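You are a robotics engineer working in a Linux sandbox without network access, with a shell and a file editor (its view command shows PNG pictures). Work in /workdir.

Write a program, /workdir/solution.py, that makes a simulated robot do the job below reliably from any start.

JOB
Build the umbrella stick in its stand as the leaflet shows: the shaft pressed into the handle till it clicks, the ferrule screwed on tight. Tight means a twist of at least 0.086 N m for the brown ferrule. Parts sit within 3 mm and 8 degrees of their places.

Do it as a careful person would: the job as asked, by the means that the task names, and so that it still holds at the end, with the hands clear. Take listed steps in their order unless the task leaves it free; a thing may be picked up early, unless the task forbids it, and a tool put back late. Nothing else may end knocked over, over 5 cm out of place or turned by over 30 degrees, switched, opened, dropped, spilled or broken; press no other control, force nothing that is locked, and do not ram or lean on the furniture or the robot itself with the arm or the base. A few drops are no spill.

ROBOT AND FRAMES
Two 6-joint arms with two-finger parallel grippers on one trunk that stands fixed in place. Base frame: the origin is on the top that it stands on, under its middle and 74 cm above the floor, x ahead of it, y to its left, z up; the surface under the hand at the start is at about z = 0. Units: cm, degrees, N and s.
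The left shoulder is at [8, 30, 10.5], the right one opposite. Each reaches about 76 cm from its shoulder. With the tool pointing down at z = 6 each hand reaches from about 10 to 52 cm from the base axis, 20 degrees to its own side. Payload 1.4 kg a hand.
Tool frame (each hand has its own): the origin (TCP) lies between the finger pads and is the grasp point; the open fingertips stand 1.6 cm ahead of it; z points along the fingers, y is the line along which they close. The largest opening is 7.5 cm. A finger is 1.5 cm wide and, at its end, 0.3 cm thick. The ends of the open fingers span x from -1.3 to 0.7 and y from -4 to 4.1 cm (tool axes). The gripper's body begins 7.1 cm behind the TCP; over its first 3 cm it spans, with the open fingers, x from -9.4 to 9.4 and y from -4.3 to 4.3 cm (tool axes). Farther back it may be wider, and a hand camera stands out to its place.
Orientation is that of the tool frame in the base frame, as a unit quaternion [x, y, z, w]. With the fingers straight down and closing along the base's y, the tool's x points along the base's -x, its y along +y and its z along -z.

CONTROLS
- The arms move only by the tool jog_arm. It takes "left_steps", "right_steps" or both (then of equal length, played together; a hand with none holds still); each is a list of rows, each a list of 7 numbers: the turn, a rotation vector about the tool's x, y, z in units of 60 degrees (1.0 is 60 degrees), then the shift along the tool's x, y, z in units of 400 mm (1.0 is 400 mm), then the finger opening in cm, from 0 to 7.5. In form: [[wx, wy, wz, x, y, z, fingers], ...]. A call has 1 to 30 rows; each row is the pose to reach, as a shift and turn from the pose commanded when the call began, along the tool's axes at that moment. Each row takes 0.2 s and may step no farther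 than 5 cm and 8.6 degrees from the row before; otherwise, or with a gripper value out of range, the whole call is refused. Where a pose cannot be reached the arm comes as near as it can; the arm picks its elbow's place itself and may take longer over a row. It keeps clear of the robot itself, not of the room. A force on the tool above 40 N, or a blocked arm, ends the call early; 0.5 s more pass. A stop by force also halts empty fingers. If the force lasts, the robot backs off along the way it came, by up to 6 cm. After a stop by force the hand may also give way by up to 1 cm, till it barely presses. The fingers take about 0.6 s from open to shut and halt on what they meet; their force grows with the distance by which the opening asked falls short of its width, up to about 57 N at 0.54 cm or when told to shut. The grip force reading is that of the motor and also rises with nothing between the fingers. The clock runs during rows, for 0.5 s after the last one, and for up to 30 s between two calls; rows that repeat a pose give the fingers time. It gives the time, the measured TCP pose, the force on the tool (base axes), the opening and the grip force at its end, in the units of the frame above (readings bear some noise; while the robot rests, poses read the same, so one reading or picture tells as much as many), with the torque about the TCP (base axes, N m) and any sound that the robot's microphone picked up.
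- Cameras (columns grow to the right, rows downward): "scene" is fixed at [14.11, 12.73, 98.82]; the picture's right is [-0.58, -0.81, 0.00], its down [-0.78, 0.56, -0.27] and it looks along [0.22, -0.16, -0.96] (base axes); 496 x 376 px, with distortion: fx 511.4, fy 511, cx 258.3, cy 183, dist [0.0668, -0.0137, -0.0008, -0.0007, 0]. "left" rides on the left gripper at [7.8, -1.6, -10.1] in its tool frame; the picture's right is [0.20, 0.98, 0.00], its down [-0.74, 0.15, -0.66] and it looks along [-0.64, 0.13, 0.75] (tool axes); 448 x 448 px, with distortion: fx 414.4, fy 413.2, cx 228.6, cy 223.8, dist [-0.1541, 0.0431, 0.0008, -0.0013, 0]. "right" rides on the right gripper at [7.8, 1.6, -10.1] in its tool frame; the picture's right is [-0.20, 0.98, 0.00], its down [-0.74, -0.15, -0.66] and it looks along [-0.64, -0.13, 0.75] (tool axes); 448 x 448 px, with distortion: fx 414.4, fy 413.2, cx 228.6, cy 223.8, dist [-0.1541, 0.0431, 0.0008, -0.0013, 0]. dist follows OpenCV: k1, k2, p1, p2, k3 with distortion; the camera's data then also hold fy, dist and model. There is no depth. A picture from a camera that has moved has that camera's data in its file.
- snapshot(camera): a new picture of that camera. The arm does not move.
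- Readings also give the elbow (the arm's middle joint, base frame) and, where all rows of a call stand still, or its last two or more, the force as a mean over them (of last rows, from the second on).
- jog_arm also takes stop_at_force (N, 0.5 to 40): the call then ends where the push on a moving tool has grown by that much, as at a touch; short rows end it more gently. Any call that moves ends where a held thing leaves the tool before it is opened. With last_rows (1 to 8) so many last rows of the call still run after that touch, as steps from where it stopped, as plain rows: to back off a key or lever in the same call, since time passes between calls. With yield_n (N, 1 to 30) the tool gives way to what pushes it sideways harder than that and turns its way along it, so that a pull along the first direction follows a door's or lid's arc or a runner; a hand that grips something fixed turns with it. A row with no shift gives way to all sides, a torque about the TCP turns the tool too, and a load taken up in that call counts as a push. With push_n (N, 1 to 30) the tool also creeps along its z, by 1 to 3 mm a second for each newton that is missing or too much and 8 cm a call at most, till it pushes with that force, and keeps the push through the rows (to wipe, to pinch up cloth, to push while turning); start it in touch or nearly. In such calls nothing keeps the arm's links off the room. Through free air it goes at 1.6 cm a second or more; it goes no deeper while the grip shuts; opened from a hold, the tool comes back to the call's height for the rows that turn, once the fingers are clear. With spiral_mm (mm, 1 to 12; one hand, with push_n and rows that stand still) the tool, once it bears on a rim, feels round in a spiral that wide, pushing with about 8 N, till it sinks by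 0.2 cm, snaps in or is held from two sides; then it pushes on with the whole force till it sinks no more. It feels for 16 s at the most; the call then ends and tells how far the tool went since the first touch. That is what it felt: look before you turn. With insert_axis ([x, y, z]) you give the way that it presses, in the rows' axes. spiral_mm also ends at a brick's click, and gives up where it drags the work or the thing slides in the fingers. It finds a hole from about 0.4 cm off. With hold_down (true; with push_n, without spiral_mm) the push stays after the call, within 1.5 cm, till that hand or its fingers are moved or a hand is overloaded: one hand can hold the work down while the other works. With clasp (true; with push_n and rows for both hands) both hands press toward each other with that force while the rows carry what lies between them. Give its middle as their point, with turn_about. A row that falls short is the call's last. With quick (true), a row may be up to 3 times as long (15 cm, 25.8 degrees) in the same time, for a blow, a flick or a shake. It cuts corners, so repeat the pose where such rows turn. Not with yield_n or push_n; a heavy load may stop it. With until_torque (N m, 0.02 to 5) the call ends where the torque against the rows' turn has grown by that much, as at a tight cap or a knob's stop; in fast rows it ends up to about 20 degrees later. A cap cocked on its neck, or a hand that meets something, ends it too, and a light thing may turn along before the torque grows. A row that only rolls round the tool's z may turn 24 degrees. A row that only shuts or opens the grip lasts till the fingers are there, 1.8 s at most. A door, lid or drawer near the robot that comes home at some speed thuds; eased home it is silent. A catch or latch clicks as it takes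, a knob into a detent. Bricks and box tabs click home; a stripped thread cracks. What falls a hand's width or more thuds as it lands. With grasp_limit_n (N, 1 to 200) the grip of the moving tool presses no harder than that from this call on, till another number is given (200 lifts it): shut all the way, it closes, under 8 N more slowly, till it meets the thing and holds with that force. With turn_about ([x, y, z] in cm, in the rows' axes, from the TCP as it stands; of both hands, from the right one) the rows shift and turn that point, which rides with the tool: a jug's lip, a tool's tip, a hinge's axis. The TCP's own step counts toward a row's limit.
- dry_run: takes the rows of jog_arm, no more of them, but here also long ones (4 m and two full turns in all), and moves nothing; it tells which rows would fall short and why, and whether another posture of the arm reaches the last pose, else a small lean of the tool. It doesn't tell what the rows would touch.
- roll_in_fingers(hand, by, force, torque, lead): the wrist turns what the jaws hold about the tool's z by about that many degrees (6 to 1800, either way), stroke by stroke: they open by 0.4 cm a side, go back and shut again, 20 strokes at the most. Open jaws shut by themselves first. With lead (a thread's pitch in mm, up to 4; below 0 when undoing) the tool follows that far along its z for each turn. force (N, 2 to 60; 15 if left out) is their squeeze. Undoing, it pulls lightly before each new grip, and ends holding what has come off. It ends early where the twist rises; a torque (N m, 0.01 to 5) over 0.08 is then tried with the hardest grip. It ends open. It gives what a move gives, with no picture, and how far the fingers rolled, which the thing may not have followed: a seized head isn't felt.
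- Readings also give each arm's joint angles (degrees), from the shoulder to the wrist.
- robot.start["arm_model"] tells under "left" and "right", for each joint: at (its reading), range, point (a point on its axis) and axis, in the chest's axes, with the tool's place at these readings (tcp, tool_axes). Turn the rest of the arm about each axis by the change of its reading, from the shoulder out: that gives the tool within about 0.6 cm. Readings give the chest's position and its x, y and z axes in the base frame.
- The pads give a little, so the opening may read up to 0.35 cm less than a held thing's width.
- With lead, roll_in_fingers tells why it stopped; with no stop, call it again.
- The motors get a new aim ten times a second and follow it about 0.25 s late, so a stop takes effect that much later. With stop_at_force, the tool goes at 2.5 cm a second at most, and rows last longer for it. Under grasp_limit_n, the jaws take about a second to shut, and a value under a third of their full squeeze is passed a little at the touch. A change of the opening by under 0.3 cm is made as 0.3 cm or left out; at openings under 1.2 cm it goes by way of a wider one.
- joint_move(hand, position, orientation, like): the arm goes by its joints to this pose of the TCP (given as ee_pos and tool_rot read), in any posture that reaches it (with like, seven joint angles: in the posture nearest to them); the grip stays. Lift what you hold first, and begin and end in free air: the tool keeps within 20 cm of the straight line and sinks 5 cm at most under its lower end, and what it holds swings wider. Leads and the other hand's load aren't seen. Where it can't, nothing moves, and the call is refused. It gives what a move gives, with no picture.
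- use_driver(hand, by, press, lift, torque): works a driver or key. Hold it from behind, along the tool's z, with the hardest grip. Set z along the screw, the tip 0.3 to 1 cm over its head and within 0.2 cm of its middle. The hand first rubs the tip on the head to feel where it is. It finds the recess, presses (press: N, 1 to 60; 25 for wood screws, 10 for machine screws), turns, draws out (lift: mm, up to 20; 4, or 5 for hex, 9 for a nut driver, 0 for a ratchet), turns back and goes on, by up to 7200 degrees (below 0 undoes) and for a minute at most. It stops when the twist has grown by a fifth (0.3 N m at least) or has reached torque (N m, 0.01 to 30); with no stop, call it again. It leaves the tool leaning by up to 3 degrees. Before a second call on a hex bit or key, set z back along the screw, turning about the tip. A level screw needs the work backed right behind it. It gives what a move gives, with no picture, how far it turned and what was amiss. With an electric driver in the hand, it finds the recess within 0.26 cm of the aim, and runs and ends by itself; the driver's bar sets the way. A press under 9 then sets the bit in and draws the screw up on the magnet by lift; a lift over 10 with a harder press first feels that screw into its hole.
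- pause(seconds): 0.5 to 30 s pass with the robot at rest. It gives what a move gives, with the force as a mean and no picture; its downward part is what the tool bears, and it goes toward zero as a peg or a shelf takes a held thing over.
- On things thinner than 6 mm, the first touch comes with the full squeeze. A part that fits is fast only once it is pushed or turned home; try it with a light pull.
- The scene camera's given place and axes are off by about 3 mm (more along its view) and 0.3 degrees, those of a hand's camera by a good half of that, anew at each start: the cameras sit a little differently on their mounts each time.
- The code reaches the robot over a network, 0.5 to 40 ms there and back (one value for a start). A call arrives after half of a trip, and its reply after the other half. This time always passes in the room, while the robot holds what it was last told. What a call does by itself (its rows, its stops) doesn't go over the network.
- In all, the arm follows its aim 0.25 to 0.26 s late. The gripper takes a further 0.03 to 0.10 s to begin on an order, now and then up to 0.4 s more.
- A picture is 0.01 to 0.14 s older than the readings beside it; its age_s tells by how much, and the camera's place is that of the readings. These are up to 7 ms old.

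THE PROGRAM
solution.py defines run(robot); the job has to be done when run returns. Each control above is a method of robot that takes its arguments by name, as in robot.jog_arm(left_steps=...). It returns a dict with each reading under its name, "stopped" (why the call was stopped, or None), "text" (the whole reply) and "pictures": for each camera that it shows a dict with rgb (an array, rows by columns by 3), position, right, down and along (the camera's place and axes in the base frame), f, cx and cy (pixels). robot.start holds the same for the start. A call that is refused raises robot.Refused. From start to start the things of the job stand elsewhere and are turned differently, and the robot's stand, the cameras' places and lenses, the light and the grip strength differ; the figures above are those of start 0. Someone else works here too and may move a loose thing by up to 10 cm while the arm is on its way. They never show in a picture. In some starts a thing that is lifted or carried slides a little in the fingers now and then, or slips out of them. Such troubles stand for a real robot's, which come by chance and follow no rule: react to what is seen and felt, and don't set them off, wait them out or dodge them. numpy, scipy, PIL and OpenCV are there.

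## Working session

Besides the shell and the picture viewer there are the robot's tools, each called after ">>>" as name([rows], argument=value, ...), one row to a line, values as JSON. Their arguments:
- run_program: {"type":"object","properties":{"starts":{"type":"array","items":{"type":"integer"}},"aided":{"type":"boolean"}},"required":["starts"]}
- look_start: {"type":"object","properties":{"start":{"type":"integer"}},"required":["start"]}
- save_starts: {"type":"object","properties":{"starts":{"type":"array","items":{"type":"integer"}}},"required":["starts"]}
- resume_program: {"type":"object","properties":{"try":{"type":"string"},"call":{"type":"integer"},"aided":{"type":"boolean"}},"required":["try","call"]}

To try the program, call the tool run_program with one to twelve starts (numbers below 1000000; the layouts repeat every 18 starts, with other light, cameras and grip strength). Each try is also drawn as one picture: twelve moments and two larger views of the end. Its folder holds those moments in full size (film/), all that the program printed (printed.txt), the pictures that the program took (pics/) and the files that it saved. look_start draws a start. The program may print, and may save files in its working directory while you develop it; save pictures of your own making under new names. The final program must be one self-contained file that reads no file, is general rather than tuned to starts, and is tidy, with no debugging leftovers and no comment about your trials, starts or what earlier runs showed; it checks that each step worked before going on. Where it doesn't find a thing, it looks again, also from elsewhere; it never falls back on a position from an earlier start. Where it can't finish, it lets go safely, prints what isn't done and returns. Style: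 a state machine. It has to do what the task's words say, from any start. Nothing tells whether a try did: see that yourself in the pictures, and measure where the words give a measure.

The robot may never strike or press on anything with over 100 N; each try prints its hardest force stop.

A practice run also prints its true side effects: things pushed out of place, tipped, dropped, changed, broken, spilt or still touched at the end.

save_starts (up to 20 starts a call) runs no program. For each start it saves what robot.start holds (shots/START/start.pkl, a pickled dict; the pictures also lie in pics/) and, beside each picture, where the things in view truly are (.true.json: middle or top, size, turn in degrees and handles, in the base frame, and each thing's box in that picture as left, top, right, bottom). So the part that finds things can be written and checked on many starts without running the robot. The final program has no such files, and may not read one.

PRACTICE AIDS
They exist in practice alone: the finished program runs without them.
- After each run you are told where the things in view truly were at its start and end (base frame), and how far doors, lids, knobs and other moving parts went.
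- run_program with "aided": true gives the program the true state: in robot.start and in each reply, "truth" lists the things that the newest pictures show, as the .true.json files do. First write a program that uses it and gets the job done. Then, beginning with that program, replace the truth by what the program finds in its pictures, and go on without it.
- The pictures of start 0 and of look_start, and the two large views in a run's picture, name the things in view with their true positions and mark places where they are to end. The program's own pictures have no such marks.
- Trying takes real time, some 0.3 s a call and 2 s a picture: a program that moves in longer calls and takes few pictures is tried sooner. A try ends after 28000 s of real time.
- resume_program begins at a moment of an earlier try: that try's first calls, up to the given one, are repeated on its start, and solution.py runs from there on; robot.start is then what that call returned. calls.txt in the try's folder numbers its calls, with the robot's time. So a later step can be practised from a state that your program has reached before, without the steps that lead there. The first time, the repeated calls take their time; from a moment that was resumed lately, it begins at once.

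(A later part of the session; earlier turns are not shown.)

>>> run_program(starts=[317,318,319,320,321,322,323,324,325,326,327,328], aided=true)

```text
start 317: the program ran to its end; ended at 1472 s after 887 calls; force stops 0; side effects: none; picture: runs/028_start317/film.png
truly, at the start (base frame, cm): square blue handle middle [15.2, 24.4, 2.8], turned 146.0 degrees; yellow tip cup middle [17.9, 6.7, 0.9], turned 61.0 degrees; buffer spring middle [27.9, 14.7, 2.2], turned 17.0 degrees; slim runner middle [29.6, -3.7, 3.0], turned 5.0 degrees; white stop sleeve middle [43.3, -9.5, 1.1], turned -71.0 degrees; top notch middle [32.2, 7.2, 0.7], turned -130.0 degrees; green felt washer middle [34.5, -15.9, 2.1], turned -100.0 degrees; red rosette middle [23.7, 20.5, 2.1], turned -87.0 degrees; silver top cap middle [20.6, -19.7, 2.3], turned -100.0 degrees; short shaft middle [36.7, 21.1, 9.7], turned -87.0 degrees; brown ferrule middle [40.4, -4.5, 1.9], turned 33.0 degrees; teal upper shell middle [35.8, -30.5, 1.8], turned -90.0 degrees; red upper shell middle [35.8, -36.0, 1.8], turned -90.0 degrees; yellow upper shell middle [35.8, -41.5, 1.8], turned -90.0 degrees; shell board middle [30.0, -36.0, 0.5], turned -90.0 degrees; peg board middle [30.3, 17.8, 2.0], turned -87.0 degrees
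truly, at the end (base frame, cm): square blue handle middle [30.0, -0.5, 3.6], turned -176.0 degrees; yellow tip cup middle [30.0, -0.5, 7.3], turned 44.0 degrees; slim runner middle [30.0, -0.5, 11.5], turned -14.0 degrees; white stop sleeve middle [30.0, -0.5, 14.8], turned -51.0 degrees; red rosette middle [30.0, -0.5, 19.0], turned -133.0 degrees; silver top cap middle [30.0, -0.5, 19.6], turned -113.0 degrees; brown ferrule middle [30.0, -0.5, 21.9], turned 5.0 degrees; red lower shell middle [24.6, -41.5, 1.7], turned -90.0 degrees; teal lower shell middle [24.6, -36.0, 1.7], turned -90.0 degrees; yellow upper shell middle [35.8, -41.5, 1.8], turned -90.0 degrees; shell board middle [30.0, -36.0, 0.5], turned -90.0 degrees; yellow lower shell middle [24.6, -30.5, 1.7], turned -90.0 degrees; red upper shell middle [35.8, -36.0, 1.8], turned -90.0 degrees; teal upper shell middle [35.8, -30.5, 1.8], turned -90.0 degrees; peg board middle [27.5, -17.8, 1.1], turned -99.0 degrees; peg board middle [30.3, 17.8, 2.0], turned -87.0 degrees
Ferrule: a move ended early: stopped in row 8 (right hand): the held thing left the tool; the commanded pose is now the measured one.
Ferrule: twist 0.23 N m.
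The umbrella stick is built.

start 318: the program ran to its end; ended at 1402 s after 825 calls; force stops 0; side effects: none; picture: runs/028_start318/film.png
truly, at the start (base frame, cm): square blue handle middle [42.0, 9.2, 2.8], turned -2.0 degrees; yellow tip cup middle [44.1, 3.2, 0.9], turned -12.0 degrees; buffer spring middle [19.2, 17.6, 1.3], turned 178.0 degrees; white stop sleeve middle [50.2, -10.0, 1.1], turned 152.0 degrees; top notch middle [25.4, 18.6, 0.7], turned 66.0 degrees; green felt washer middle [45.9, -9.1, 2.1], turned -91.0 degrees; red rosette middle [33.4, 22.6, 2.1], turned -85.0 degrees; silver top cap middle [32.9, -15.0, 2.3], turned -91.0 degrees; short shaft middle [46.4, 23.8, 9.7], turned -85.0 degrees; brown ferrule middle [50.0, -0.9, 1.9], turned -106.0 degrees; red upper shell middle [40.8, -31.0, 1.8], turned -90.0 degrees; teal upper shell middle [40.8, -25.5, 1.8], turned -90.0 degrees; yellow upper shell middle [40.8, -36.5, 1.8], turned -90.0 degrees; peg board middle [40.2, 20.3, 2.0], turned -85.0 degrees; shell board middle [35.0, -31.0, 0.5], turned -90.0 degrees; red lower shell middle [29.6, -36.5, 1.7], turned -90.0 degrees
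truly, at the end (base frame, cm): square blue handle middle [35.0, 4.5, 3.6], turned 4.0 degrees; yellow tip cup middle [35.0, 4.5, 7.3], turned 8.0 degrees; buffer spring middle [35.0, 4.5, 8.0], turned -160.0 degrees; slim runner middle [35.0, 4.4, 11.5], turned 139.0 degrees; white stop sleeve middle [35.0, 4.5, 14.8], turned -175.0 degrees; top notch middle [35.0, 4.5, 18.0], turned 46.0 degrees; red rosette middle [35.0, 4.5, 19.0], turned -119.0 degrees; silver top cap middle [35.0, 4.5, 19.6], turned -96.0 degrees; short shaft middle [35.0, 4.5, 12.6], turned -109.0 degrees; brown ferrule middle [35.0, 4.5, 21.9], turned -125.0 degrees; red lower shell middle [29.6, -36.5, 1.7], turned -90.0 degrees; teal lower shell middle [29.6, -31.0, 1.7], turned -90.0 degrees; yellow upper shell middle [40.8, -36.5, 1.8], turned -90.0 degrees; shell board middle [35.0, -31.0, 0.5], turned -90.0 degrees; yellow lower shell middle [29.6, -25.5, 1.7], turned -90.0 degrees; red upper shell middle [40.8, -31.0, 1.8], turned -90.0 degrees
Ferrule: twist 0.19 N m.
The umbrella stick is built.

start 319: the program ran to its end; ended at 2489 s after 1366 calls; force stops 0; side effects: none; picture: runs/028_start319/film.png
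truly, at the start (base frame, cm): square blue handle middle [29.4, 27.5, 2.8], turned 146.0 degrees; yellow tip cup middle [32.2, 4.1, 1.7], turned -14.0 degrees; buffer spring middle [39.8, -0.5, 1.3], turned 72.0 degrees; slim runner middle [23.6, -5.7, 1.0], turned 107.0 degrees; white stop sleeve middle [43.1, -25.0, 1.1], turned -176.0 degrees; top notch middle [38.1, 24.1, 0.7], turned -65.0 degrees; green felt washer middle [38.3, -12.6, 2.1], turned -87.0 degrees; red rosette middle [23.5, 17.5, 2.1], turned -90.0 degrees; silver top cap middle [25.6, -19.2, 2.3], turned -87.0 degrees; short shaft middle [36.5, 17.5, 9.7], turned -90.0 degrees; brown ferrule middle [36.8, -4.4, 1.9], turned -179.0 degrees; teal upper shell middle [35.8, -30.5, 1.8], turned -90.0 degrees; red upper shell middle [35.8, -36.0, 1.8], turned -90.0 degrees; yellow upper shell middle [35.8, -41.5, 1.8], turned -90.0 degrees; shell board middle [30.0, -36.0, 0.5], turned -90.0 degrees; yellow lower shell middle [24.6, -30.5, 1.7], turned -90.0 degrees
truly, at the end (base frame, cm): square blue handle middle [30.0, -0.5, 3.6], turned 95.0 degrees; yellow tip cup middle [30.0, -0.5, 7.3], turned 35.0 degrees; buffer spring middle [30.0, -0.5, 8.0], turned 65.0 degrees; slim runner middle [30.0, -0.5, 11.5], turned -132.0 degrees; white stop sleeve middle [30.0, -0.5, 14.8], turned -134.0 degrees; red rosette middle [30.0, -0.5, 19.0], turned -121.0 degrees; silver top cap middle [30.0, -0.5, 19.6], turned -86.0 degrees; brown ferrule middle [30.0, -0.5, 21.9], turned 154.0 degrees; red lower shell middle [24.6, -41.5, 1.7], turned -90.0 degrees; teal lower shell middle [24.6, -36.0, 1.7], turned -90.0 degrees; yellow upper shell middle [35.8, -41.5, 1.8], turned -90.0 degrees; shell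 board middle [30.0, -36.0, 0.5], turned -90.0 degrees; yellow lower shell middle [24.6, -30.5, 1.7], turned -90.0 degrees; red upper shell middle [35.8, -36.0, 1.8], turned -90.0 degrees; teal upper shell middle [35.8, -30.5, 1.8], turned -90.0 degrees; peg board middle [32.0, -15.9, 1.1], turned -87.0 degrees
Survey: the shaft is not to be seen.
Survey: the shaft is not to be seen.
Survey: the shaft is not to be seen.
Survey: the shaft is not to be seen.
Survey: the shaft is not to be seen.
Survey: the shaft is not to be seen.
Ferrule: twist 0.18 N m.
The umbrella stick is built.

start 320: the program ran to its end; ended at 1818 s after 826 calls; force stops 0; side effects: none; picture: runs/028_start320/film.png
truly, at the start (base frame, cm): square blue handle middle [43.9, 2.5, 2.8], turned -35.0 degrees; yellow tip cup middle [13.8, -15.1, 0.9], turned -89.0 degrees; buffer spring middle [46.0, 8.6, 1.3], turned -69.0 degrees; slim runner middle [18.1, 2.6, 2.2], turned -33.0 degrees; white stop sleeve middle [41.8, -3.0, 1.1], turned 133.0 degrees; top notch middle [30.3, 9.7, 1.0], turned -3.0 degrees; green felt washer middle [43.4, -10.9, 2.1], turned -95.0 degrees; red rosette middle [26.1, 25.5, 2.1], turned -74.0 degrees; silver top cap middle [29.9, -15.8, 2.3], turned -95.0 degrees; short shaft middle [38.6, 29.0, 9.7], turned -74.0 degrees; brown ferrule middle [15.0, -7.4, 1.9], turned -61.0 degrees; red upper shell middle [40.8, -31.0, 1.8], turned -90.0 degrees; teal upper shell middle [40.8, -25.5, 1.8], turned -90.0 degrees; yellow upper shell middle [40.8, -36.5, 1.8], turned -90.0 degrees; shell board middle [35.0, -31.0, 0.5], turned -90.0 degrees; peg board middle [33.1, 24.4, 2.0], turned -74.0 degrees
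truly, at the end (base frame, cm): square blue handle middle [43.9, 2.5, 2.8], turned -35.0 degrees; yellow tip cup middle [13.8, -15.1, 0.9], turned -89.0 degrees; buffer spring middle [46.0, 8.6, 1.3], turned -69.0 degrees; slim runner middle [18.1, 2.6, 2.2], turned -33.0 degrees; white stop sleeve middle [41.8, -3.0, 1.1], turned 133.0 degrees; top notch middle [30.3, 9.7, 1.0], turned -3.0 degrees; green felt washer middle [43.4, -10.9, 2.1], turned -95.0 degrees; red rosette middle [26.1, 25.5, 2.1], turned -74.0 degrees; silver top cap middle [29.9, -15.8, 2.3], turned -95.0 degrees; short shaft middle [38.6, 29.0, 9.7], turned -74.0 degrees; brown ferrule middle [15.0, -7.4, 1.9], turned -61.0 degrees; red lower shell middle [29.6, -36.5, 1.7], turned -90.0 degrees; teal lower shell middle [29.6, -31.0, 1.7], turned -90.0 degrees; yellow upper shell middle [40.8, -36.5, 1.8], turned -90.0 degrees; shell board middle [35.0, -31.0, 0.5], turned -90.0 degrees; yellow lower shell middle [29.6, -25.5, 1.7], turned -90.0 degrees
Survey: the shaft is not to be seen.
Survey: the shaft is not to be seen.
Survey: the shaft is not to be seen.
Survey: the shaft is not to be seen.
Survey: the shaft is not to be seen.
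Survey: the shaft is not to be seen.
Survey: the shaft is not to be seen.
Survey: the shaft is not to be seen.
Not done: the handle is not on the stick; the shaft is not on the stick; the cup is not on the stick; the spring is not on the stick; the runner is not on the stick; the sleeve is not on the stick; the notch is not on the stick; the washer is not on the stick; the rosette is not on the stick; the cap is not on the stick; the ferrule is not on the stick.

start 321: the program ran to its end; ended at 1229 s after 747 calls; force stops 0; side effects: none; picture: runs/028_start321/film.png
truly, at the start (base frame, cm): square blue handle middle [32.3, 29.9, 2.8], turned 37.0 degrees; yellow tip cup middle [43.0, -10.0, 0.9], turned 54.0 degrees; buffer spring middle [20.1, 4.0, 1.3], turned -50.0 degrees; slim runner middle [36.4, 3.9, 2.2], turned 152.0 degrees; white stop sleeve middle [44.2, -1.4, 1.1], turned 20.0 degrees; top notch middle [38.7, -1.7, 0.7], turned -159.0 degrees; green felt washer middle [33.0, -12.4, 2.1], turned -94.0 degrees; red rosette middle [24.1, 18.6, 2.1], turned -92.0 degrees; silver top cap middle [19.7, -17.5, 2.3], turned -94.0 degrees; short shaft middle [37.0, 18.0, 9.7], turned -92.0 degrees; brown ferrule middle [43.2, -15.6, 1.9], turned 76.0 degrees; teal upper shell middle [35.8, -30.5, 1.8], turned -90.0 degrees; red upper shell middle [35.8, -36.0, 1.8], turned -90.0 degrees; yellow upper shell middle [35.8, -41.5, 1.8], turned -90.0 degrees; shell board middle [30.0, -36.0, 0.5], turned -90.0 degrees; yellow lower shell middle [24.6, -30.5, 1.7], turned -90.0 degrees
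truly, at the end (base frame, cm): square blue handle middle [30.0, -0.5, 3.6], turned -86.0 degrees; yellow tip cup middle [30.0, -0.5, 7.3], turned 102.0 degrees; slim runner middle [30.0, -0.5, 11.5], turned 155.0 degrees; white stop sleeve middle [30.0, -0.5, 14.8], turned 10.0 degrees; red rosette middle [30.0, -0.5, 19.0], turned -121.0 degrees; silver top cap middle [30.0, -0.5, 19.6], turned -80.0 degrees; brown ferrule middle [30.0, -0.5, 21.9], turned 73.0 degrees; red lower shell middle [24.6, -41.5, 1.7], turned -90.0 degrees; teal lower shell middle [24.6, -36.0, 1.7], turned -90.0 degrees; yellow upper shell middle [35.8, -41.5, 1.8], turned -90.0 degrees; shell board middle [30.0, -36.0, 0.5], turned -90.0 degrees; yellow lower shell middle [24.6, -30.5, 1.7], turned -90.0 degrees; red upper shell middle [35.8, -36.0, 1.8], turned -90.0 degrees; teal upper shell middle [35.8, -30.5, 1.8], turned -90.0 degrees; peg board middle [30.3, 15.2, 2.0], turned -93.0 degrees; peg board middle [26.2, -15.0, 1.1], turned -94.0 degrees
Handle: it is no longer where it was.
Ferrule: twist 0.16 N m.
The umbrella stick is built.

start 322: the program ran to its end; ended at 1239 s after 780 calls; force stops 0; side effects: none; picture: runs/028_start322/film.png
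truly, at the start (base frame, cm): square blue handle middle [29.4, 29.9, 2.8], turned 49.0 degrees; yellow tip cup middle [11.0, -13.9, 0.9], turned -68.0 degrees; buffer spring middle [41.7, -3.7, 1.3], turned 90.0 degrees; slim runner middle [28.7, -3.8, 3.0], turned 31.0 degrees; white stop sleeve middle [16.6, -22.3, 1.1], turned 37.0 degrees; top notch middle [20.6, 25.6, 0.7], turned 163.0 degrees; green felt washer middle [35.9, -10.9, 2.1], turned -88.0 degrees; red rosette middle [17.5, 13.9, 2.1], turned -81.0 degrees; silver top cap middle [23.1, -17.3, 2.3], turned -88.0 degrees; short shaft middle [30.3, 15.9, 9.7], turned -81.0 degrees; brown ferrule middle [32.7, -24.0, 1.9], turned 178.0 degrees; teal upper shell middle [35.8, -30.5, 1.8], turned -90.0 degrees; red upper shell middle [35.8, -36.0, 1.8], turned -90.0 degrees; yellow upper shell middle [35.8, -41.5, 1.8], turned -90.0 degrees; shell board middle [30.0, -36.0, 0.5], turned -90.0 degrees; yellow lower shell middle [24.6, -30.5, 1.7], turned -90.0 degrees
truly, at the end (base frame, cm): square blue handle middle [30.0, -0.5, 3.6], turned 3.0 degrees; yellow tip cup middle [30.0, -0.5, 7.3], turned -22.0 degrees; slim runner middle [30.0, -0.6, 11.5], turned 32.0 degrees; white stop sleeve middle [30.0, -0.5, 14.8], turned 67.0 degrees; top notch middle [30.0, -0.5, 18.0], turned 128.0 degrees; green felt washer middle [30.0, -0.6, 18.8], turned -80.0 degrees; red rosette middle [30.0, -0.6, 19.0], turned -121.0 degrees; silver top cap middle [30.0, -0.6, 19.6], turned -77.0 degrees; short shaft middle [30.0, -0.5, 12.6], turned -82.0 degrees; brown ferrule middle [30.0, -0.5, 21.9], turned 162.0 degrees; red lower shell middle [24.6, -41.5, 1.7], turned -90.0 degrees; teal lower shell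 middle [24.6, -36.0, 1.7], turned -90.0 degrees; yellow upper shell middle [35.8, -41.5, 1.8], turned -90.0 degrees; shell board middle [30.0, -36.0, 0.5], turned -90.0 degrees; yellow lower shell middle [24.6, -30.5, 1.7], turned -90.0 degrees; red upper shell middle [35.8, -36.0, 1.8], turned -90.0 degrees
Ferrule: twist 0.14 N m.
The umbrella stick is built.

start 323: the program ran to its end; ended at 1603 s after 1090 calls; force stops 0; side effects: none; picture: runs/028_start323/film.png
truly, at the start (base frame, cm): square blue handle middle [36.2, 19.3, 3.7], turned 145.0 degrees; yellow tip cup middle [13.7, 2.8, 0.9], turned 21.0 degrees; buffer spring middle [40.0, 3.5, 1.3], turned 92.0 degrees; slim runner middle [16.4, -15.2, 2.2], turned 137.0 degrees; white stop sleeve middle [15.3, -5.1, 1.1], turned -13.0 degrees; top notch middle [26.0, 8.2, 1.5], turned -129.0 degrees; green felt washer middle [37.0, -5.0, 2.1], turned -81.0 degrees; red rosette middle [28.2, 27.2, 2.1], turned -105.0 degrees; silver top cap middle [25.0, -12.9, 2.3], turned -81.0 degrees; short shaft middle [40.8, 23.9, 9.7], turned -105.0 degrees; brown ferrule middle [40.9, 11.3, 1.9], turned 162.0 degrees; red upper shell middle [35.8, -31.0, 1.8], turned -90.0 degrees; teal upper shell middle [35.8, -25.5, 1.8], turned -90.0 degrees; yellow upper shell middle [35.8, -36.5, 1.8], turned -90.0 degrees; peg board middle [33.7, 22.6, 2.0], turned -105.0 degrees; shell board middle [30.0, -31.0, 0.5], turned -90.0 degrees
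truly, at the end (base frame, cm): square blue handle middle [30.0, 4.5, 3.6], turned -176.0 degrees; yellow tip cup middle [30.0, 4.5, 7.3], turned -6.0 degrees; slim runner middle [30.0, 4.5, 11.5], turned -131.0 degrees; white stop sleeve middle [30.0, 4.5, 14.8], turned 27.0 degrees; top notch middle [30.0, 4.5, 18.0], turned -129.0 degrees; green felt washer middle [30.0, 4.5, 18.8], turned -79.0 degrees; red rosette middle [30.0, 4.5, 19.0], turned -137.0 degrees; silver top cap middle [30.0, 4.5, 19.6], turned -76.0 degrees; short shaft middle [30.0, 4.5, 12.6], turned -107.0 degrees; brown ferrule middle [30.0, 4.5, 21.9], turned 112.0 degrees; red lower shell middle [24.6, -36.5, 1.7], turned -90.0 degrees; teal lower shell middle [24.6, -31.0, 1.7], turned -90.0 degrees; yellow upper shell middle [35.8, -36.5, 1.8], turned -90.0 degrees; shell board middle [30.0, -31.0, 0.5], turned -90.0 degrees; red upper shell middle [35.8, -31.0, 1.8], turned -90.0 degrees; yellow lower shell middle [24.6, -25.5, 1.7], turned -90.0 degrees
Runner: it is no longer where it was.
Ferrule: twist 0.13 N m.
The umbrella stick is built.

start 324: the program ran to its end; ended at 1194 s after 740 calls; force stops 0; side effects: none; picture: runs/028_start324/film.png
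truly, at the start (base frame, cm): square blue handle middle [47.9, 10.1, 2.8], turned -24.0 degrees; yellow tip cup middle [28.5, 8.6, 0.9], turned -40.0 degrees; buffer spring middle [49.4, 28.4, 1.3], turned -7.0 degrees; slim runner middle [18.6, 1.3, 2.2], turned -62.0 degrees; white stop sleeve middle [11.2, -12.3, 1.1], turned -56.0 degrees; top notch middle [37.5, 19.2, 1.6], turned 34.0 degrees; green felt washer middle [45.3, -7.0, 2.1], turned -83.0 degrees; red rosette middle [26.0, 23.5, 2.1], turned -92.0 degrees; silver top cap middle [33.2, -14.6, 2.3], turned -83.0 degrees; short shaft middle [39.0, 23.0, 9.7], turned -92.0 degrees; brown ferrule middle [42.9, 7.5, 1.9], turned 154.0 degrees; red upper shell middle [40.8, -31.0, 1.8], turned -90.0 degrees; teal upper shell middle [40.8, -25.5, 1.8], turned -90.0 degrees; yellow upper shell middle [40.8, -36.5, 1.8], turned -90.0 degrees; shell board middle [35.0, -31.0, 0.5], turned -90.0 degrees; teal lower shell middle [29.6, -31.0, 1.7], turned -90.0 degrees
truly, at the end (base frame, cm): square blue handle middle [35.0, 4.5, 3.6], turned 6.0 degrees; yellow tip cup middle [35.0, 4.5, 7.3], turned -32.0 degrees; slim runner middle [35.0, 4.5, 11.5], turned -73.0 degrees; white stop sleeve middle [35.0, 4.5, 14.8], turned -9.0 degrees; top notch middle [35.0, 4.5, 18.0], turned 83.0 degrees; green felt washer middle [35.0, 4.5, 18.8], turned -75.0 degrees; red rosette middle [35.0, 4.5, 19.0], turned -119.0 degrees; silver top cap middle [35.0, 4.5, 19.6], turned -76.0 degrees; short shaft middle [35.0, 4.5, 12.6], turned -92.0 degrees; brown ferrule middle [35.0, 4.5, 21.9], turned 127.0 degrees; red lower shell middle [29.6, -36.5, 1.7], turned -90.0 degrees; teal lower shell middle [29.6, -31.0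, 1.7], turned -90.0 degrees; yellow lower shell middle [29.6, -25.5, 1.7], turned -90.0 degrees; shell board middle [35.0, -31.0, 0.5], turned -90.0 degrees; yellow upper shell middle [40.8, -36.5, 1.8], turned -90.0 degrees; red upper shell middle [40.8, -31.0, 1.8], turned -90.0 degrees
Ferrule: twist 0.13 N m.
The umbrella stick is built.

start 325: the program ran to its end; ended at 1203 s after 751 calls; force stops 0; side effects: none; picture: runs/028_start325/film.png
truly, at the start (base frame, cm): square blue handle middle [46.9, -0.4, 2.8], turned 97.0 degrees; yellow tip cup middle [49.1, 9.6, 0.9], turned -48.0 degrees; buffer spring middle [43.8, 7.6, 1.3], turned 91.0 degrees; slim runner middle [47.4, -8.3, 2.2], turned 112.0 degrees; white stop sleeve middle [25.6, -3.3, 1.1], turned 94.0 degrees; top notch middle [25.1, 1.6, 0.7], turned 119.0 degrees; green felt washer middle [37.4, -11.1, 2.1], turned -96.0 degrees; red rosette middle [22.2, 23.8, 2.1], turned -84.0 degrees; silver top cap middle [23.9, -15.7, 2.3], turned -96.0 degrees; short shaft middle [35.1, 25.2, 9.7], turned -84.0 degrees; brown ferrule middle [46.1, -14.0, 1.9], turned -28.0 degrees; red upper shell middle [40.8, -31.0, 1.8], turned -90.0 degrees; teal upper shell middle [40.8, -25.5, 1.8], turned -90.0 degrees; yellow upper shell middle [40.8, -36.5, 1.8], turned -90.0 degrees; shell board middle [35.0, -31.0, 0.5], turned -90.0 degrees; teal lower shell middle [29.6, -31.0, 1.7], turned -90.0 degrees
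truly, at the end (base frame, cm): square blue handle middle [35.0, 4.5, 3.6], turned -175.0 degrees; yellow tip cup middle [35.0, 4.5, 7.3], turned -58.0 degrees; slim runner middle [35.0, 4.5, 11.5], turned 152.0 degrees; red rosette middle [35.0, 4.5, 19.0], turned -105.0 degrees; silver top cap middle [35.0, 4.5, 19.6], turned -73.0 degrees; brown ferrule middle [35.0, 4.5, 21.9], turned -25.0 degrees; red lower shell middle [29.6, -36.5, 1.7], turned -90.0 degrees; teal lower shell middle [29.6, -31.0, 1.7], turned -90.0 degrees; yellow upper shell middle [40.8, -36.5, 1.8], turned -90.0 degrees; shell board middle [35.0, -31.0, 0.5], turned -90.0 degrees; yellow lower shell middle [29.6, -25.5, 1.7], turned -90.0 degrees; red upper shell middle [40.8, -31.0, 1.8], turned -90.0 degrees; peg board middle [29.0, 21.5, 2.0], turned -84.0 degrees; teal upper shell middle [40.8, -25.5, 1.8], turned -90.0 degrees; peg board middle [30.6, -13.4, 1.1], turned -96.0 degrees; button board middle [35.0, -74.0, 1.0], turned -90.0 degrees
Notch: it is no longer where it was.
Ferrule: twist 0.15 N m.
The umbrella stick is built.

start 326: the program ran to its end; ended at 1301 s after 841 calls; force stops 0; side effects: none; picture: runs/028_start326/film.png
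truly, at the start (base frame, cm): square blue handle middle [43.3, 13.5, 2.8], turned -150.0 degrees; yellow tip cup middle [46.5, 2.2, 0.9], turned 35.0 degrees; buffer spring middle [45.9, 8.2, 1.3], turned 180.0 degrees; slim runner middle [22.1, -11.7, 2.2], turned 56.0 degrees; white stop sleeve middle [50.0, -20.1, 1.1], turned 60.0 degrees; top notch middle [20.3, 15.9, 1.6], turned 35.0 degrees; green felt washer middle [41.5, -7.5, 2.1], turned -90.0 degrees; red rosette middle [20.9, 22.2, 2.1], turned -96.0 degrees; silver top cap middle [28.5, -13.5, 2.3], turned -90.0 degrees; short shaft middle [33.9, 20.9, 9.7], turned -96.0 degrees; brown ferrule middle [21.9, 4.5, 1.9], turned -13.0 degrees; red upper shell middle [40.8, -31.0, 1.8], turned -90.0 degrees; teal upper shell middle [40.8, -25.5, 1.8], turned -90.0 degrees; yellow upper shell middle [40.8, -36.5, 1.8], turned -90.0 degrees; shell board middle [35.0, -31.0, 0.5], turned -90.0 degrees; teal lower shell middle [29.6, -31.0, 1.7], turned -90.0 degrees
truly, at the end (base frame, cm): square blue handle middle [35.0, 4.5, 3.6], turned -85.0 degrees; yellow tip cup middle [35.0, 4.5, 7.3], turned 53.0 degrees; buffer spring middle [34.9, 4.5, 8.0], turned 170.0 degrees; slim runner middle [35.0, 4.5, 11.5], turned 88.0 degrees; white stop sleeve middle [35.0, 4.5, 14.8], turned 92.0 degrees; red rosette middle [35.0, 4.5, 19.0], turned -143.0 degrees; silver top cap middle [35.0, 4.5, 19.6], turned -82.0 degrees; brown ferrule middle [35.0, 4.5, 21.9], turned -71.0 degrees; red lower shell middle [29.6, -36.5, 1.7], turned -90.0 degrees; teal lower shell middle [29.6, -31.0, 1.7], turned -90.0 degrees; yellow upper shell middle [40.8, -36.5, 1.8], turned -90.0 degrees; shell board middle [35.0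, -31.0, 0.5], turned -90.0 degrees; yellow lower shell middle [29.6, -25.5, 1.7], turned -90.0 degrees; red upper shell middle [40.8, -31.0, 1.8], turned -90.0 degrees; teal upper shell middle [40.8, -25.5, 1.8], turned -90.0 degrees; peg board middle [27.0, 18.5, 2.0], turned -96.0 degrees
Cup: it is no longer where it was.
Ferrule: twist 0.18 N m.
The umbrella stick is built.

start 327: the program ran to its end; ended at 1241 s after 772 calls; force stops 0; side effects: none; picture: runs/028_start327/film.png
truly, at the start (base frame, cm): square blue handle middle [44.7, 22.8, 2.8], turned -80.0 degrees; yellow tip cup middle [22.8, -11.6, 1.8], turned 158.0 degrees; buffer spring middle [29.5, 23.6, 1.3], turned 160.0 degrees; slim runner middle [16.5, 4.9, 2.2], turned -10.0 degrees; white stop sleeve middle [45.0, 0.2, 1.1], turned 134.0 degrees; top notch middle [31.3, 29.2, 0.7], turned -32.0 degrees; green felt washer middle [31.7, -11.6, 2.1], turned -81.0 degrees; red rosette middle [23.3, 15.5, 2.1], turned -91.0 degrees; silver top cap middle [19.8, -19.6, 2.3], turned -81.0 degrees; short shaft middle [36.3, 15.3, 9.7], turned -91.0 degrees; brown ferrule middle [42.9, 8.7, 1.9], turned 47.0 degrees; teal upper shell middle [35.8, -30.5, 1.8], turned -90.0 degrees; red upper shell middle [35.8, -36.0, 1.8], turned -90.0 degrees; yellow upper shell middle [35.8, -41.5, 1.8], turned -90.0 degrees; shell board middle [30.0, -36.0, 0.5], turned -90.0 degrees; peg board middle [29.7, 12.4, 2.0], turned -91.0 degrees
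truly, at the end (base frame, cm): square blue handle middle [30.0, -0.5, 3.6], turned -175.0 degrees; yellow tip cup middle [30.0, -0.5, 7.3], turned 161.0 degrees; slim runner middle [30.0, -0.5, 11.5], turned -19.0 degrees; white stop sleeve middle [30.0, -0.5, 14.8], turned 156.0 degrees; top notch middle [30.0, -0.5, 18.0], turned -81.0 degrees; green felt washer middle [30.0, -0.5, 18.8], turned -81.0 degrees; red rosette middle [30.0, -0.5, 19.0], turned -113.0 degrees; silver top cap middle [30.0, -0.5, 19.6], turned -73.0 degrees; short shaft middle [30.0, -0.5, 12.6], turned -78.0 degrees; brown ferrule middle [30.0, -0.5, 21.9], turned -14.0 degrees; red lower shell middle [24.6, -41.5, 1.7], turned -90.0 degrees; teal lower shell middle [24.6, -36.0, 1.7], turned -90.0 degrees; yellow upper shell middle [35.8, -41.5, 1.8], turned -90.0 degrees; shell board middle [30.0, -36.0, 0.5], turned -90.0 degrees; yellow lower shell middle [24.6, -30.5, 1.7], turned -90.0 degrees; red upper shell middle [35.8, -36.0, 1.8], turned -90.0 degrees
Ferrule: twist 0.14 N m.
The umbrella stick is built.

start 328: the program ran to its end; ended at 1316 s after 798 calls; force stops 0; side effects: none; picture: runs/028_start328/film.png
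truly, at the start (base frame, cm): square blue handle middle [49.2, -15.2, 2.8], turned -52.0 degrees; yellow tip cup middle [46.3, 6.6, 0.9], turned -35.0 degrees; buffer spring middle [13.3, 16.7, 1.3], turned 123.0 degrees; slim runner middle [35.9, 0.6, 3.0], turned 163.0 degrees; white stop sleeve middle [10.8, -3.2, 1.1], turned 64.0 degrees; top notch middle [20.3, 2.0, 0.7], turned -49.0 degrees; green felt washer middle [41.5, -7.5, 2.1], turned -90.0 degrees; red rosette middle [34.7, 25.3, 2.1], turned -94.0 degrees; silver top cap middle [28.5, -13.5, 2.3], turned -90.0 degrees; short shaft middle [47.6, 24.3, 9.7], turned -94.0 degrees; brown ferrule middle [28.1, 9.2, 1.9], turned -43.0 degrees; red upper shell middle [40.8, -31.0, 1.8], turned -90.0 degrees; teal upper shell middle [40.8, -25.5, 1.8], turned -90.0 degrees; peg board middle [40.9, 21.8, 2.0], turned -94.0 degrees; yellow upper shell middle [40.8, -36.5, 1.8], turned -90.0 degrees; shell board middle [35.0, -31.0, 0.5], turned -90.0 degrees
truly, at the end (base frame, cm): square blue handle middle [35.0, 4.5, 3.6], turned 4.0 degrees; yellow tip cup middle [35.1, 4.5, 7.3], turned -26.0 degrees; buffer spring middle [35.1, 4.6, 8.0], turned 91.0 degrees; slim runner middle [35.1, 4.5, 11.5], turned 125.0 degrees; white stop sleeve middle [35.0, 4.5, 14.8], turned 110.0 degrees; red rosette middle [35.0, 4.5, 19.0], turned -124.0 degrees; silver top cap middle [35.0, 4.5, 19.6], turned -89.0 degrees; brown ferrule middle [35.0, 4.5, 21.9], turned -91.0 degrees; red lower shell middle [29.6, -36.5, 1.7], turned -90.0 degrees; teal lower shell middle [29.6, -31.0, 1.7], turned -90.0 degrees; yellow upper shell middle [40.8, -36.5, 1.8], turned -90.0 degrees; shell board middle [35.0, -31.0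, 0.5], turned -90.0 degrees; yellow lower shell middle [29.6, -25.5, 1.7], turned -90.0 degrees; red upper shell middle [40.8, -31.0, 1.8], turned -90.0 degrees; teal upper shell middle [40.8, -25.5, 1.8], turned -90.0 degrees; peg board middle [40.7, 21.9, 2.0], turned -94.0 degrees
Spring: it is no longer where it was.
Rosette: a straight move is out of reach.
Ferrule: twist 0.12 N m.
The umbrella stick is built.
```

```bash
cd /workdir; for s in 319 320; do grep -v -e "== " runs/028_start$s/log.txt | grep -e fixture -e holder -e calibrated -e TROUBLE | cut -c1-230 | sed -e 's/  */ /g' -e 's/\[ /[/g' | head -24; echo; done
```

```text
[9 18s] fixture stand 0.84 [29.79 -0.76 0. ] 3 2
[9 18s] fixture board 1 0.93 [31.85 -16.18 0. ] 3 2
[9 18s] fixture board 2 0.85 [30.25 14.5 0. ] 0 2
[54 99s] calibrated 22 8532 [array([0.86, 0.52, -0.72, -1.86, 1.01, 2.57]), array([-1.39, 0.19, -0.39, -0.2 , -1.69, 0.76])] [0.04 -1.31 0. ] [array([30.38, -0.73]), array([32.21, -16.15]), array([30.63, 14.28])]
[54 99s] holder [0.22 0.14 0.12 0.11]
[54 99s] holder [37.18 17.17 0.9 ] 2 0.19 [0.07 -0.07 -0.07] [0. -0.07 0. ]
[54 99s] holder [38.62 -12.96 0.9 ] 2 0.16 [-0.4 0.07 -0.13] [0.13 0.4 0. ]
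[54 99s] holder [38.8 -18.95 0.9 ] 2 0.12 [-0.4 0.33 -0.2 ] [0.2 -0.33 0. ]
[54 99s] holder [32.3 -19.15 0.9 ] 2 0.11 [0.4 0.4 0.13] [0.07 -0.07 0. ]
[54 99s] TROUBLE the shaft is not to be seen 
[60 119s] fixture stand 0.84 [29.79 -0.76 0. ] 3 2
[109 206s] fixture stand 0.82 [29.75 -0.75 0. ] 0 10
[109 206s] fixture board 1 0.93 [32.09 -15.91 0. ] 3 2
[109 206s] fixture board 1 0.92 [32.09 -15.91 0. ] 3 10
[109 206s] fixture board 2 0.86 [30.25 14.5 0. ] 0 2
[109 206s] fixture board 2 0.86 [30.5 14.5 0. ] 0 10
[155 311s] calibrated 22 8510 [array([0.64, 0.3 , -0.69, -1.72, 0.87, 2.52]), array([-1.17, 0.24, -0.39, -0.44, -1.42, 0.64])] [-0.16 -1.17 0. ] [array([30.42, -0.65]), array([32.38, -16.08]), array([30.58, 14.34])]
[155 311s] holder [0.24 0.14 0.12 0.11]
[155 311s] holder [37.11 17.27 0.9 ] 3 0.2 [0.07 0. -0.07] [-0.07 0. 0. ]
[155 311s] holder [38.76 -12.83 0.9 ] 2 0.15 [-0.4 0. -0.13] [0.2 0.2 0. ]
[155 311s] holder [38.99 -18.83 0.9 ] 2 0.12 [-0.4 0.4 -0.2] [0.2 0.2 0. ]
[155 311s] holder [25.77 -13.32 0.9 ] 2 0.16 [-0.13 0.07 0.07] [-0.4 0.33 0. ]
[155 311s] TROUBLE the shaft is not to be seen 
[161 332s] fixture stand 0.84 [29.79 -0.76 0. ] 3 2

[8 16s] fixture stand 0.96 [34.5 4. 0. ] 0 2
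[8 16s] fixture board 1 0.93 [36.1 -13.71 0. ] 174 2
[8 16s] fixture board 2 0.89 [32.63 24. 0. ] 15 2
[53 98s] calibrated 22 6974 [array([-0.35, 0.46, -0.79, 1.38, 0.42, 0.5 ]), array([0.84, 0.15, -0.29, -0.83, 0.27, -4.56])] [-0.21 -0.93 0. ] [array([34.73, 4.74]), array([36.64, -13.14]), array([32.63, 24.65])]
[53 98s] holder [0.16 0.13 0.13 0.11]
[56 120s] holder [38.02 29.35 0.9 ] 2 0.14 [0. 0. 0.07] [0. 0. 0.]
[56 120s] holder [36.41 -16.13 0.9 ] 3 0.13 [0.07 -0.2 0.07] [0. -0.33 0. ]
[56 120s] holder [43.35 -10.64 0.9 ] 3 0.14 [-0.2 0. -0.07] [0.4 0.4 0. ]
[59 129s] holder [29.93 -15.64 0.9 ] 2 0.1 [0.27 0.2 0.13] [0. 0. 0.]
[59 129s] TROUBLE the shaft is not to be seen 
[64 138s] fixture stand 0.96 [34.78 4.26 0. ] 3 2
[113 226s] fixture stand 0.95 [34.75 4.5 0. ] 0 10
[113 226s] fixture board 1 0.93 [36.35 -13.74 0. ] 174 2
[113 226s] fixture board 1 0.92 [36.32 -13.1 0. ] 177 10
[113 226s] fixture board 2 0.88 [32.63 24. 0. ] 15 2
[113 226s] fixture board 2 0.88 [32.74 24.55 0. ] 15 10
[160 333s] calibrated 22 7228 [array([-0.38, 0.59, -0.93, 1.46, 0.34, 0.62]), array([0.88, 0.27, -0.47, -0.65, 0.34, -4.54])] [-0.07 -1.14 0. ] [array([34.66, 4.68]), array([36.59, -13.2 ]), array([32.6 , 24.55])]
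[160 333s] holder [0.18 0.13 0.13 0.1 ]
[165 359s] holder [38.01 29.24 0.9 ] 2 0.14 [0.07 0.07 0. ] [0. 0. 0.]
[165 359s] holder [36.36 -16.19 0.9 ] 2 0.14 [0. -0.07 0.13] [0.07 -0.13 0. ]
[165 359s] holder [43.29 -10.69 0.9 ] 3 0.13 [-0.27 0. -0.07] [-0.2 0.4 0. ]
[168 369s] holder [29.88 -15.7 0.9 ] 2 0.1 [0.33 0.13 0.13] [-0.13 0.27 0. ]
[168 369s] TROUBLE the shaft is not to be seen 
[173 378s] fixture stand 0.96 [34.5 4. 0. ] 0 2
```

```bash
cd /workdir; cat src/e_fit.py; cat src/b_shapes.py | head -132
```

```text
# ------------------------------------------------------------------- fitting shapes to pictures

class Thing:
    """Something with a known shape; its place is in the base frame, or in the tool frame of its holder."""

    def __init__(self, name, place, holder=None, shape=None):
        self.name, self.shape = name, shape or SHAPES[name]
        self.place, self.holder = place, holder

    def at(self, place):
        return Thing(self.name, place, self.holder, self.shape)

    def frame(self, view):
        return view.tools[self.holder.hand] if self.holder else np.eye(4)

    def seen_at(self, view):
        return self.frame(view) @ self.place


@functools.lru_cache(6)
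def gradients(view):
    """A picture's slopes to the right and downward, and how large they are from grain alone."""
    smooth = cv2.GaussianBlur((view.rgb / np.float32(128)) ** 1.4, (0, 0), 0.7)
    gain = 2.5 / (cv2.GaussianBlur(smooth.mean(2), (0, 0), 6)[..., None] + 0.04) ** 0.6
    dx, dy = cv2.Scharr(smooth, -1, 1, 0) * gain, cv2.Scharr(smooth, -1, 0, 1) * gain
    return dx, dy, max(float(np.percentile(norm(dx[::2, ::2], axis=2), 45)), 0.6)


def ribbing(view, thing):
    """How much each pixel of a hand picture looks like the turns of a coil about a thing's axis, from 0 to 1."""
    foot, top = view.project(carry(thing.seen_at(view), [0 * UP, UP]))
    size, length = (view.width, view.height), int(np.clip(0.4 * norm(top - foot), 4, 20)) // 2 * 2 + 1
    level = cv2.getRotationMatrix2D(tuple(foot), heading(top - foot), 1.0)
    grey = np.log(cv2.GaussianBlur(view.rgb.astype(np.float32).mean(2), (0, 0), 0.7) + 30)
    slope = cv2.Sobel(cv2.warpAffine(grey, level, size, borderMode=cv2.BORDER_REPLICATE), -1, 1, 0) / 8
    rises, falls = (cv2.dilate(np.maximum(way * slope, 0), np.ones((1, length))) for way in (1, -1))
    ribs = cv2.erode(np.minimum(rises, falls), np.ones((1, length - 2))) ** 2
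    ribs /= ribs + max(0.012 ** 2, 9 * np.percentile(slope ** 2, 60))
    return cv2.warpAffine(ribs, level, size, flags=cv2.WARP_INVERSE_MAP | cv2.INTER_LINEAR)


def shadowed(view, points, balls):
    """Which points a camera cannot see for some balls."""
    centres, radii = balls
    sights, lengths = unit(points - view.eye), norm(points - view.eye, axis=-1)
    along = sights @ (centres - view.eye).T
    return np.any((norm(centres - view.eye, axis=1) ** 2 - along ** 2 < radii ** 2) & (along < lengths[..., None]), -1)


def in_sight(view, points, screens=()):
    """Which points lie in the picture, and behind no hand, no arm and no other thing."""
    quads = [carry(view.tools[hand], finger_quads(round(opening, 1), 0.1 if view.arm and view.arm.hand == hand else 0.18))
             for hand, opening in view.openings.items()]
    quads += [carry(thing.seen_at(view), thing.shape.quads) for thing in screens]
    hidden = [blocked(view.eye, points, np.concatenate(quads))] + [shadowed(view, points, balls) for balls in view.balls]
    return view.inside(view.project(points)) & ~np.any(hidden, 0)


def contour(view, thing, screens=(), spacing=2.5):
    """The edges that a thing should show: points, pixels, outward normals, and which are rims."""
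    place = thing.seen_at(view)
    eye = carry(inverse(place), view.eye)
    points, tangents, outward, rim = thing.shape.outline(eye, spacing * norm(eye - thing.shape.middle) / view.focal[0])
    points, tangents, outward = carry(place, points), tangents @ place[:3, :3].T, outward @ place[:3, :3].T
    pixels = view.project(points)
    normals = unit(view.project(points + 0.01 * tangents) - pixels)[:, ::-1] * [1, -1]
    normals *= np.where(np.sum(normals * (view.project(points + 0.01 * outward) - pixels), 1) < 0, -1, 1)[:, None]
    seen = in_sight(view, points, screens)
    return points[seen], pixels[seen], normals[seen], rim[seen]


def edge_peaks(view, thing, pixels, normals, reach):
    """Offsets and strengths (n, k) of the edges that the picture has along each normal of a thing."""
    offsets = np.arange(-reach, reach + 0.1, 0.5)
    along = normals[:, None, None, ::-1] * [1, -1] * np.array([-1.3, 0, 1.3])[:, None]
    spots = pixels[:, None, None] + normals[:, None, None] * offsets[:, None, None] + along
    *slopes, grain = gradients(view)
    if thing.name == "spring" and thing.holder:
        ribs = cv2.GaussianBlur(ribbing(view, thing), (0, 0), 1.0)
        slopes, grain = [cv2.Scharr(ribs, -1, *way)[..., None] for way in ((1, 0), (0, 1))], 1.0
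    dx, dy = (sample(slope, spots).mean(2) for slope in slopes)
    across = norm(dx * normals[:, None, :1] + dy * normals[:, None, 1:], axis=2)
    lengthwise = norm(dy * normals[:, None, :1] - dx * normals[:, None, 1:], axis=2)
    before, here, after = across[:, :-2], across[:, 1:-1], across[:, 2:]
    finer = 0.25 * (after - before) / np.maximum(2 * here - before - after, 1e-6)
    clean = np.maximum(here - 0.8 * lengthwise[:, 1:-1] - grain, 0)
    return offsets[1:-1] + np.clip(finer, -0.3, 0.3), (here > before) * (here >= after) * clean / (clean + 4 * grain)


def fit(views, doubts, screens=(), spreads=(3.0, 2.0, 1.4, 1.0, 0.8), keep=True):
    """Moves things and cameras until the things' edges lie on those in the pictures.

    `doubts` gives, for each thing and view, how far it may shift along and turn about each axis.
    Returns for each thing and view the share of its edges that were found, and their number.
    """
    things = [item for item in doubts if isinstance(item, Thing)]
    items = things + list(views)
    doubt = np.concatenate([np.broadcast_to(doubts.get(item, 1e-4), 6) for item in items])
    total, support = np.zeros(len(doubt)), {}
    before = [(view.pose, dict(view.tools)) for view in views]
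    for spread in spreads:
        rows, offsets, strengths = [], [], []
        for (j, view), (i, thing) in itertools.product(enumerate(views, len(things)), enumerate(things)):
            others = [other for other in (*things, *screens) if other is not thing]
            points, pixels, normals, rim = contour(view, thing, others)
            support[thing, view] = 0.0, len(points)
            if len(points) < 6:
                continue
            offset, strength = edge_peaks(view, thing, pixels, normals, 2 * spread + 1.5)
            pull = np.stack([np.sum((view.project(points + 0.01 * e) - pixels) * normals, 1) / 0.01 for e in np.eye(3)], 1)
            row, axes = np.zeros((len(points), len(doubt))), thing.frame(view)[:3, :3]
            arms = points - carry(thing.seen_at(view), thing.shape.middle)
            row[:, 6 * i:6 * i + 6] = np.c_[pull @ axes, rad(np.cross(arms, pull)) @ axes]
            if thing.holder is None or thing.holder is not view.arm:
                row[:, 6 * j:6 * j + 6] = -np.c_[pull, rad(np.cross(points - view.eye, pull))]
            rows.append(row), offsets.append(offset), strengths.append(strength)
            support[thing, view] = np.mean(np.max(strength * (abs(offset) < 1.3), 1)[rim]) if rim.any() else 0.0, len(points)
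        if not rows:
            break
        rows, offsets, strengths = map(np.concatenate, (rows, offsets, strengths))
        step = np.zeros(len(doubt))
        for _ in range(5):
            weights = strengths ** 2 * np.exp(-0.5 * ((offsets - (rows @ step)[:, None]) / spread) ** 2)
            sums = weights.sum(1) + 1e-9
            weighted = rows * (sums / (sums + 0.15))[:, None]
            step = np.linalg.solve(weighted.T @ rows + np.diag(doubt ** -2.0),
                                   weighted.T @ ((weights * offsets).sum(1) / sums) - total / doubt ** 2)
        total += step
        for item, change in zip(items, step.reshape(-1, 6)):
            if isinstance(item, Thing):
                item.place = moved(item.place, change[:3], turn(change[3:]), carry(item.place, item.shape.middle))
            else:
                item.correct(change)
    if not keep:
        for view, old in zip(views, before):
            view.pose, view.tools = old
    return support


# ------------------------------------------------------------------------------------ shapes

def circle(radius, z, corners=32):
    angles = np.arange(corners) * 2 * np.pi / corners
    return np.c_[radius * np.cos(angles), radius * np.sin(angles), np.full(corners, z)]


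def oblong(half_x, half_y, z, rounding=0.0, corners=4):
    """A level rectangle with rounded corners."""
    per = corners // 4
    angles = rad(np.repeat([0, 90, 180, 270], per) + np.tile(np.linspace(0, 90, per) if per > 1 else 45, 4))
    signs = np.repeat([(1, 1), (-1, 1), (-1, -1), (1, -1)], per, 0)
    flat = signs * (half_x - rounding, half_y - rounding) + rounding * np.c_[np.cos(angles), np.sin(angles)]
    return np.c_[flat, np.full(corners, z)]


def lathe(*profile, corners=32):
    """A round solid; its profile of (radius, height) runs outward, up and inward again."""
    return np.array([circle(radius, z, corners) for radius, z in profile])


def crown(radius, *heights):
    """The profile of two flanges on a hub, with a groove between them."""
    radii = 0.685, radius, radius, 0.85, 0.85, radius, radius, 0.685
    return zip(radii, np.repeat(heights, (2, 2, 2, 1, 1)))


def block(half_x, half_y, bottom, top):
    return np.array([oblong(0, 0, bottom), oblong(half_x, half_y, bottom), oblong(half_x, half_y, top), oblong(0, 0, top)])


def blocked(eye, points, quads):
    """Which points lie hidden from the eye behind one of some flat four-sided faces."""
    corners, sights = quads - eye, points - eye
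    normals = np.cross(corners[:, 2] - corners[:, 0], corners[:, 3] - corners[:, 1])
    heights = np.sum(normals * corners.mean(1), 1)
    front = heights < -1e-9
    corners, normals, heights = corners[front], normals[front], heights[front]
    hit = sights @ normals.T * (1 - 0.06 / norm(sights, axis=1, keepdims=True)) < heights
    for k in range(4):
        hit &= sights @ np.cross(corners[:, k - 1], corners[:, k]).T <= 1e-9
    return hit.any(1)


class Shape:
    """A surface made of lofts; a loft is a closed run of rings (rings, corners, 3)."""

    def __init__(self, *lofts):
        self.lofts, quads, edges = lofts, [], []
        for a in lofts:
            b, d = np.roll(a, -1, 1), np.roll(a, -1, 0)
            c = np.roll(b, -1, 0)
            normals = unit(np.cross(c - a, d - b))
            quads.append(np.stack([a, b, c, d], 2).reshape(-1, 4, 3))
            edges.append(np.stack([a, b, normals, np.roll(normals, 1, 0)], 2).reshape(-1, 4, 3))
            edges.append(np.stack([a, d, normals, np.roll(normals, 1, 1)], 2).reshape(-1, 4, 3))
        quads, edges = np.concatenate(quads), np.concatenate(edges)
        self.quads = quads[norm(np.cross(quads[:, 2] - quads[:, 0], quads[:, 3] - quads[:, 1]), axis=1) > 1e-6]
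        self.edges = edges[(norm(edges[:, 1] - edges[:, 0], axis=1) > 1e-6) & (norm(edges[:, 2:], axis=2).min(1) > 0.5)]
        self.points = self.quads.reshape(-1, 3)
        self.height = self.points[:, 2].max()
        self.radius = norm(self.points[:, :2], axis=1).max()
        self.middle = UP * self.height / 2
        size = max(self.radius, 0.6)
        self.balls = np.array([(0, 0, z, size) for z in np.linspace(0, self.height, int(self.height / size) + 3)[1:-1]])

    def outline(self, eye, spacing):
        """Points on the rims and creases that show from an eye, their tangents, and their outward directions."""
        a, b, one, two = self.edges.transpose(1, 0, 2)
        facing = np.sum(one * (eye - a), 1) > 0, np.sum(two * (eye - a), 1) > 0
        rim = facing[0] != facing[1]
        chosen = np.flatnonzero(rim | facing[0] & (np.sum(one * two, 1) < 0.77))
        lengths = norm(np.cross((b - a)[chosen], unit(eye - a[chosen])), axis=1)
        ends = np.cumsum(lengths)
        marks = np.linspace(0, ends[-1], int(np.clip(ends[-1] / spacing, 24, 500)), endpoint=False) + 1e-4
        k = np.searchsorted(ends, marks)
        share, k = ((ends[k] - marks) / lengths[k])[:, None], chosen[k]
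        points, outward = a[k] + share * (b - a)[k], unit(one[k] + two[k])
        seen = ~blocked(eye, points + 0.02 * outward, self.quads)
        return points[seen], unit(b - a)[k][seen], outward[seen], rim[k][seen]

    def skin(self, eye, count):
        """Points spread over the surface that shows from an eye."""
        q, random = self.quads, np.random.default_rng(0)
        areas = np.maximum(np.sum(np.cross(q[:, 2] - q[:, 0], q[:, 3] - q[:, 1]) * unit(eye - q[:, 0]), 1), 0)
        q = q[np.searchsorted(np.cumsum(areas), (np.arange(count) + 0.5) / count * areas.sum())]
        u, v = random.random((2, count, 1))
        points = (1 - v) * (q[:, 0] + u * (q[:, 1] - q[:, 0])) + v * (q[:, 3] + u * (q[:, 2] - q[:, 3]))
        return points[~blocked(eye, points, self.quads)]


FINGER = ((-7.2, -9.4, 0.85, 2.6), (-5.5, -9.0, 0.8, 2.5), (-3.9, -5.63, 0.64, 1.85), (0.1, -1.9, 0.61, 0.55),
          (1.66, -0.54, 0.62, 0.3))        # sections along the tool's z: z, from x, to x, thickness


def finger_lofts(opening, margin=0.0, sections=FINGER):
    rings = [oblong((front - back) / 2 + margin, thick / 2 + margin, z + margin * (z > 1))
             + [(front + back) / 2, (opening + thick) / 2, 0] for z, back, front, thick in sections]
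    finger = np.array([rings[0].mean(0) + 0 * rings[0], *rings, rings[-1].mean(0) + 0 * rings[0]])
    return finger, (finger * [1, -1, 1])[:, ::-1]


@functools.lru_cache(None)
def finger_quads(opening, margin):
    """The faces of a gripper's fingers and body in its tool frame, a little too large."""
    body = block(5.2, 4.4, -10, -6.9) - [4.3, 0, 0], block(3, 3, -20, -10) - [4.4, 0, 0]
    return Shape(*finger_lofts(opening, margin), *body).quads


SHAPES = {
    "stand": Shape(block(4.2, 5.0, 0, 0.8),
                   np.array([oblong(h, h, z) for h, z in ((2.34, 0.8), (2.34, 3.25), (1.73, 3.25), (1.55, 2.95), (1.55, 0.8))])),
    "board": Shape(block(10, 6.25, 0, 0.9)),
    "holder": Shape(lathe((0, 0), (1.2, 0), (1.2, 3.0), (0, 3.0))),
    "handle": Shape(np.array([oblong(0, 0, 0, 0, 32), oblong(1.3, 1.3, 0, 0.65, 32), oblong(1.5, 1.5, 0.4, 0.75, 32),
                              oblong(1.5, 1.5, 5.0, 0.75, 32), oblong(1.35, 1.35, 5.6, 0.7, 32),
                              circle(0.42, 5.6), circle(0.42, 2.6), circle(0, 2.6)])),
    "shaft": Shape(lathe((0, 0), (0.385, 0), (0.385, 13.4), (0.29, 13.4), (0.29, 17.5), (0, 17.5), corners=24)),
    "cup": Shape(lathe((0.43, 0), (1.3, 0), (1.62, 0.36), (1.84, 0.68), (1.9, 0.9), (1.9, 1.8), (1.68, 1.8), (1.68, 1.0),
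                       (1.2, 0.27), (0.43, 0.27))),
    "spring": Shape(lathe((0, 0), (0.6, 0), (0.6, 2.6), (0, 2.6))),
    "runner": Shape(lathe((0.44, 0), (0.68, 0), (0.68, 0.15), (0.54, 0.45), (0.54, 1.3), (0.685, 1.57),
                          *crown(1.11, 3.45, 3.67, 3.9, 4.23, 4.4), (0.44, 4.4))),
    "sleeve": Shape(lathe((0.44, 0), (0.68, 0), (0.68, 2.2), (0.44, 2.2))),
    "notch": Shape(lathe((0.32, 0), (0.685, 0), *crown(1.17, 0.5, 0.71, 0.935, 1.2, 1.3), (0.32, 1.3))),
    "washer": Shape(lathe((0.33, 0), (1.4, 0), (1.4, 0.3), (0.33, 0.3))),
    "rosette": Shape(lathe((0.33, 0), (1.86, 0), (1.86, 0.3), (0.33, 0.3))),
    "cap": Shape(lathe((0.32, 0), (1.6, 0), (1.6, 0.36), (1.42, 0.58), (1.15, 0.71), (0.8, 0.8), (0.32, 0.84))),
    "ferrule": Shape(lathe((0, 0), (0.795, 0), (0.795, 1.8), (0.66, 2.8), (0.5, 3.6), (0.4, 3.8), (0, 3.8))),
}
```

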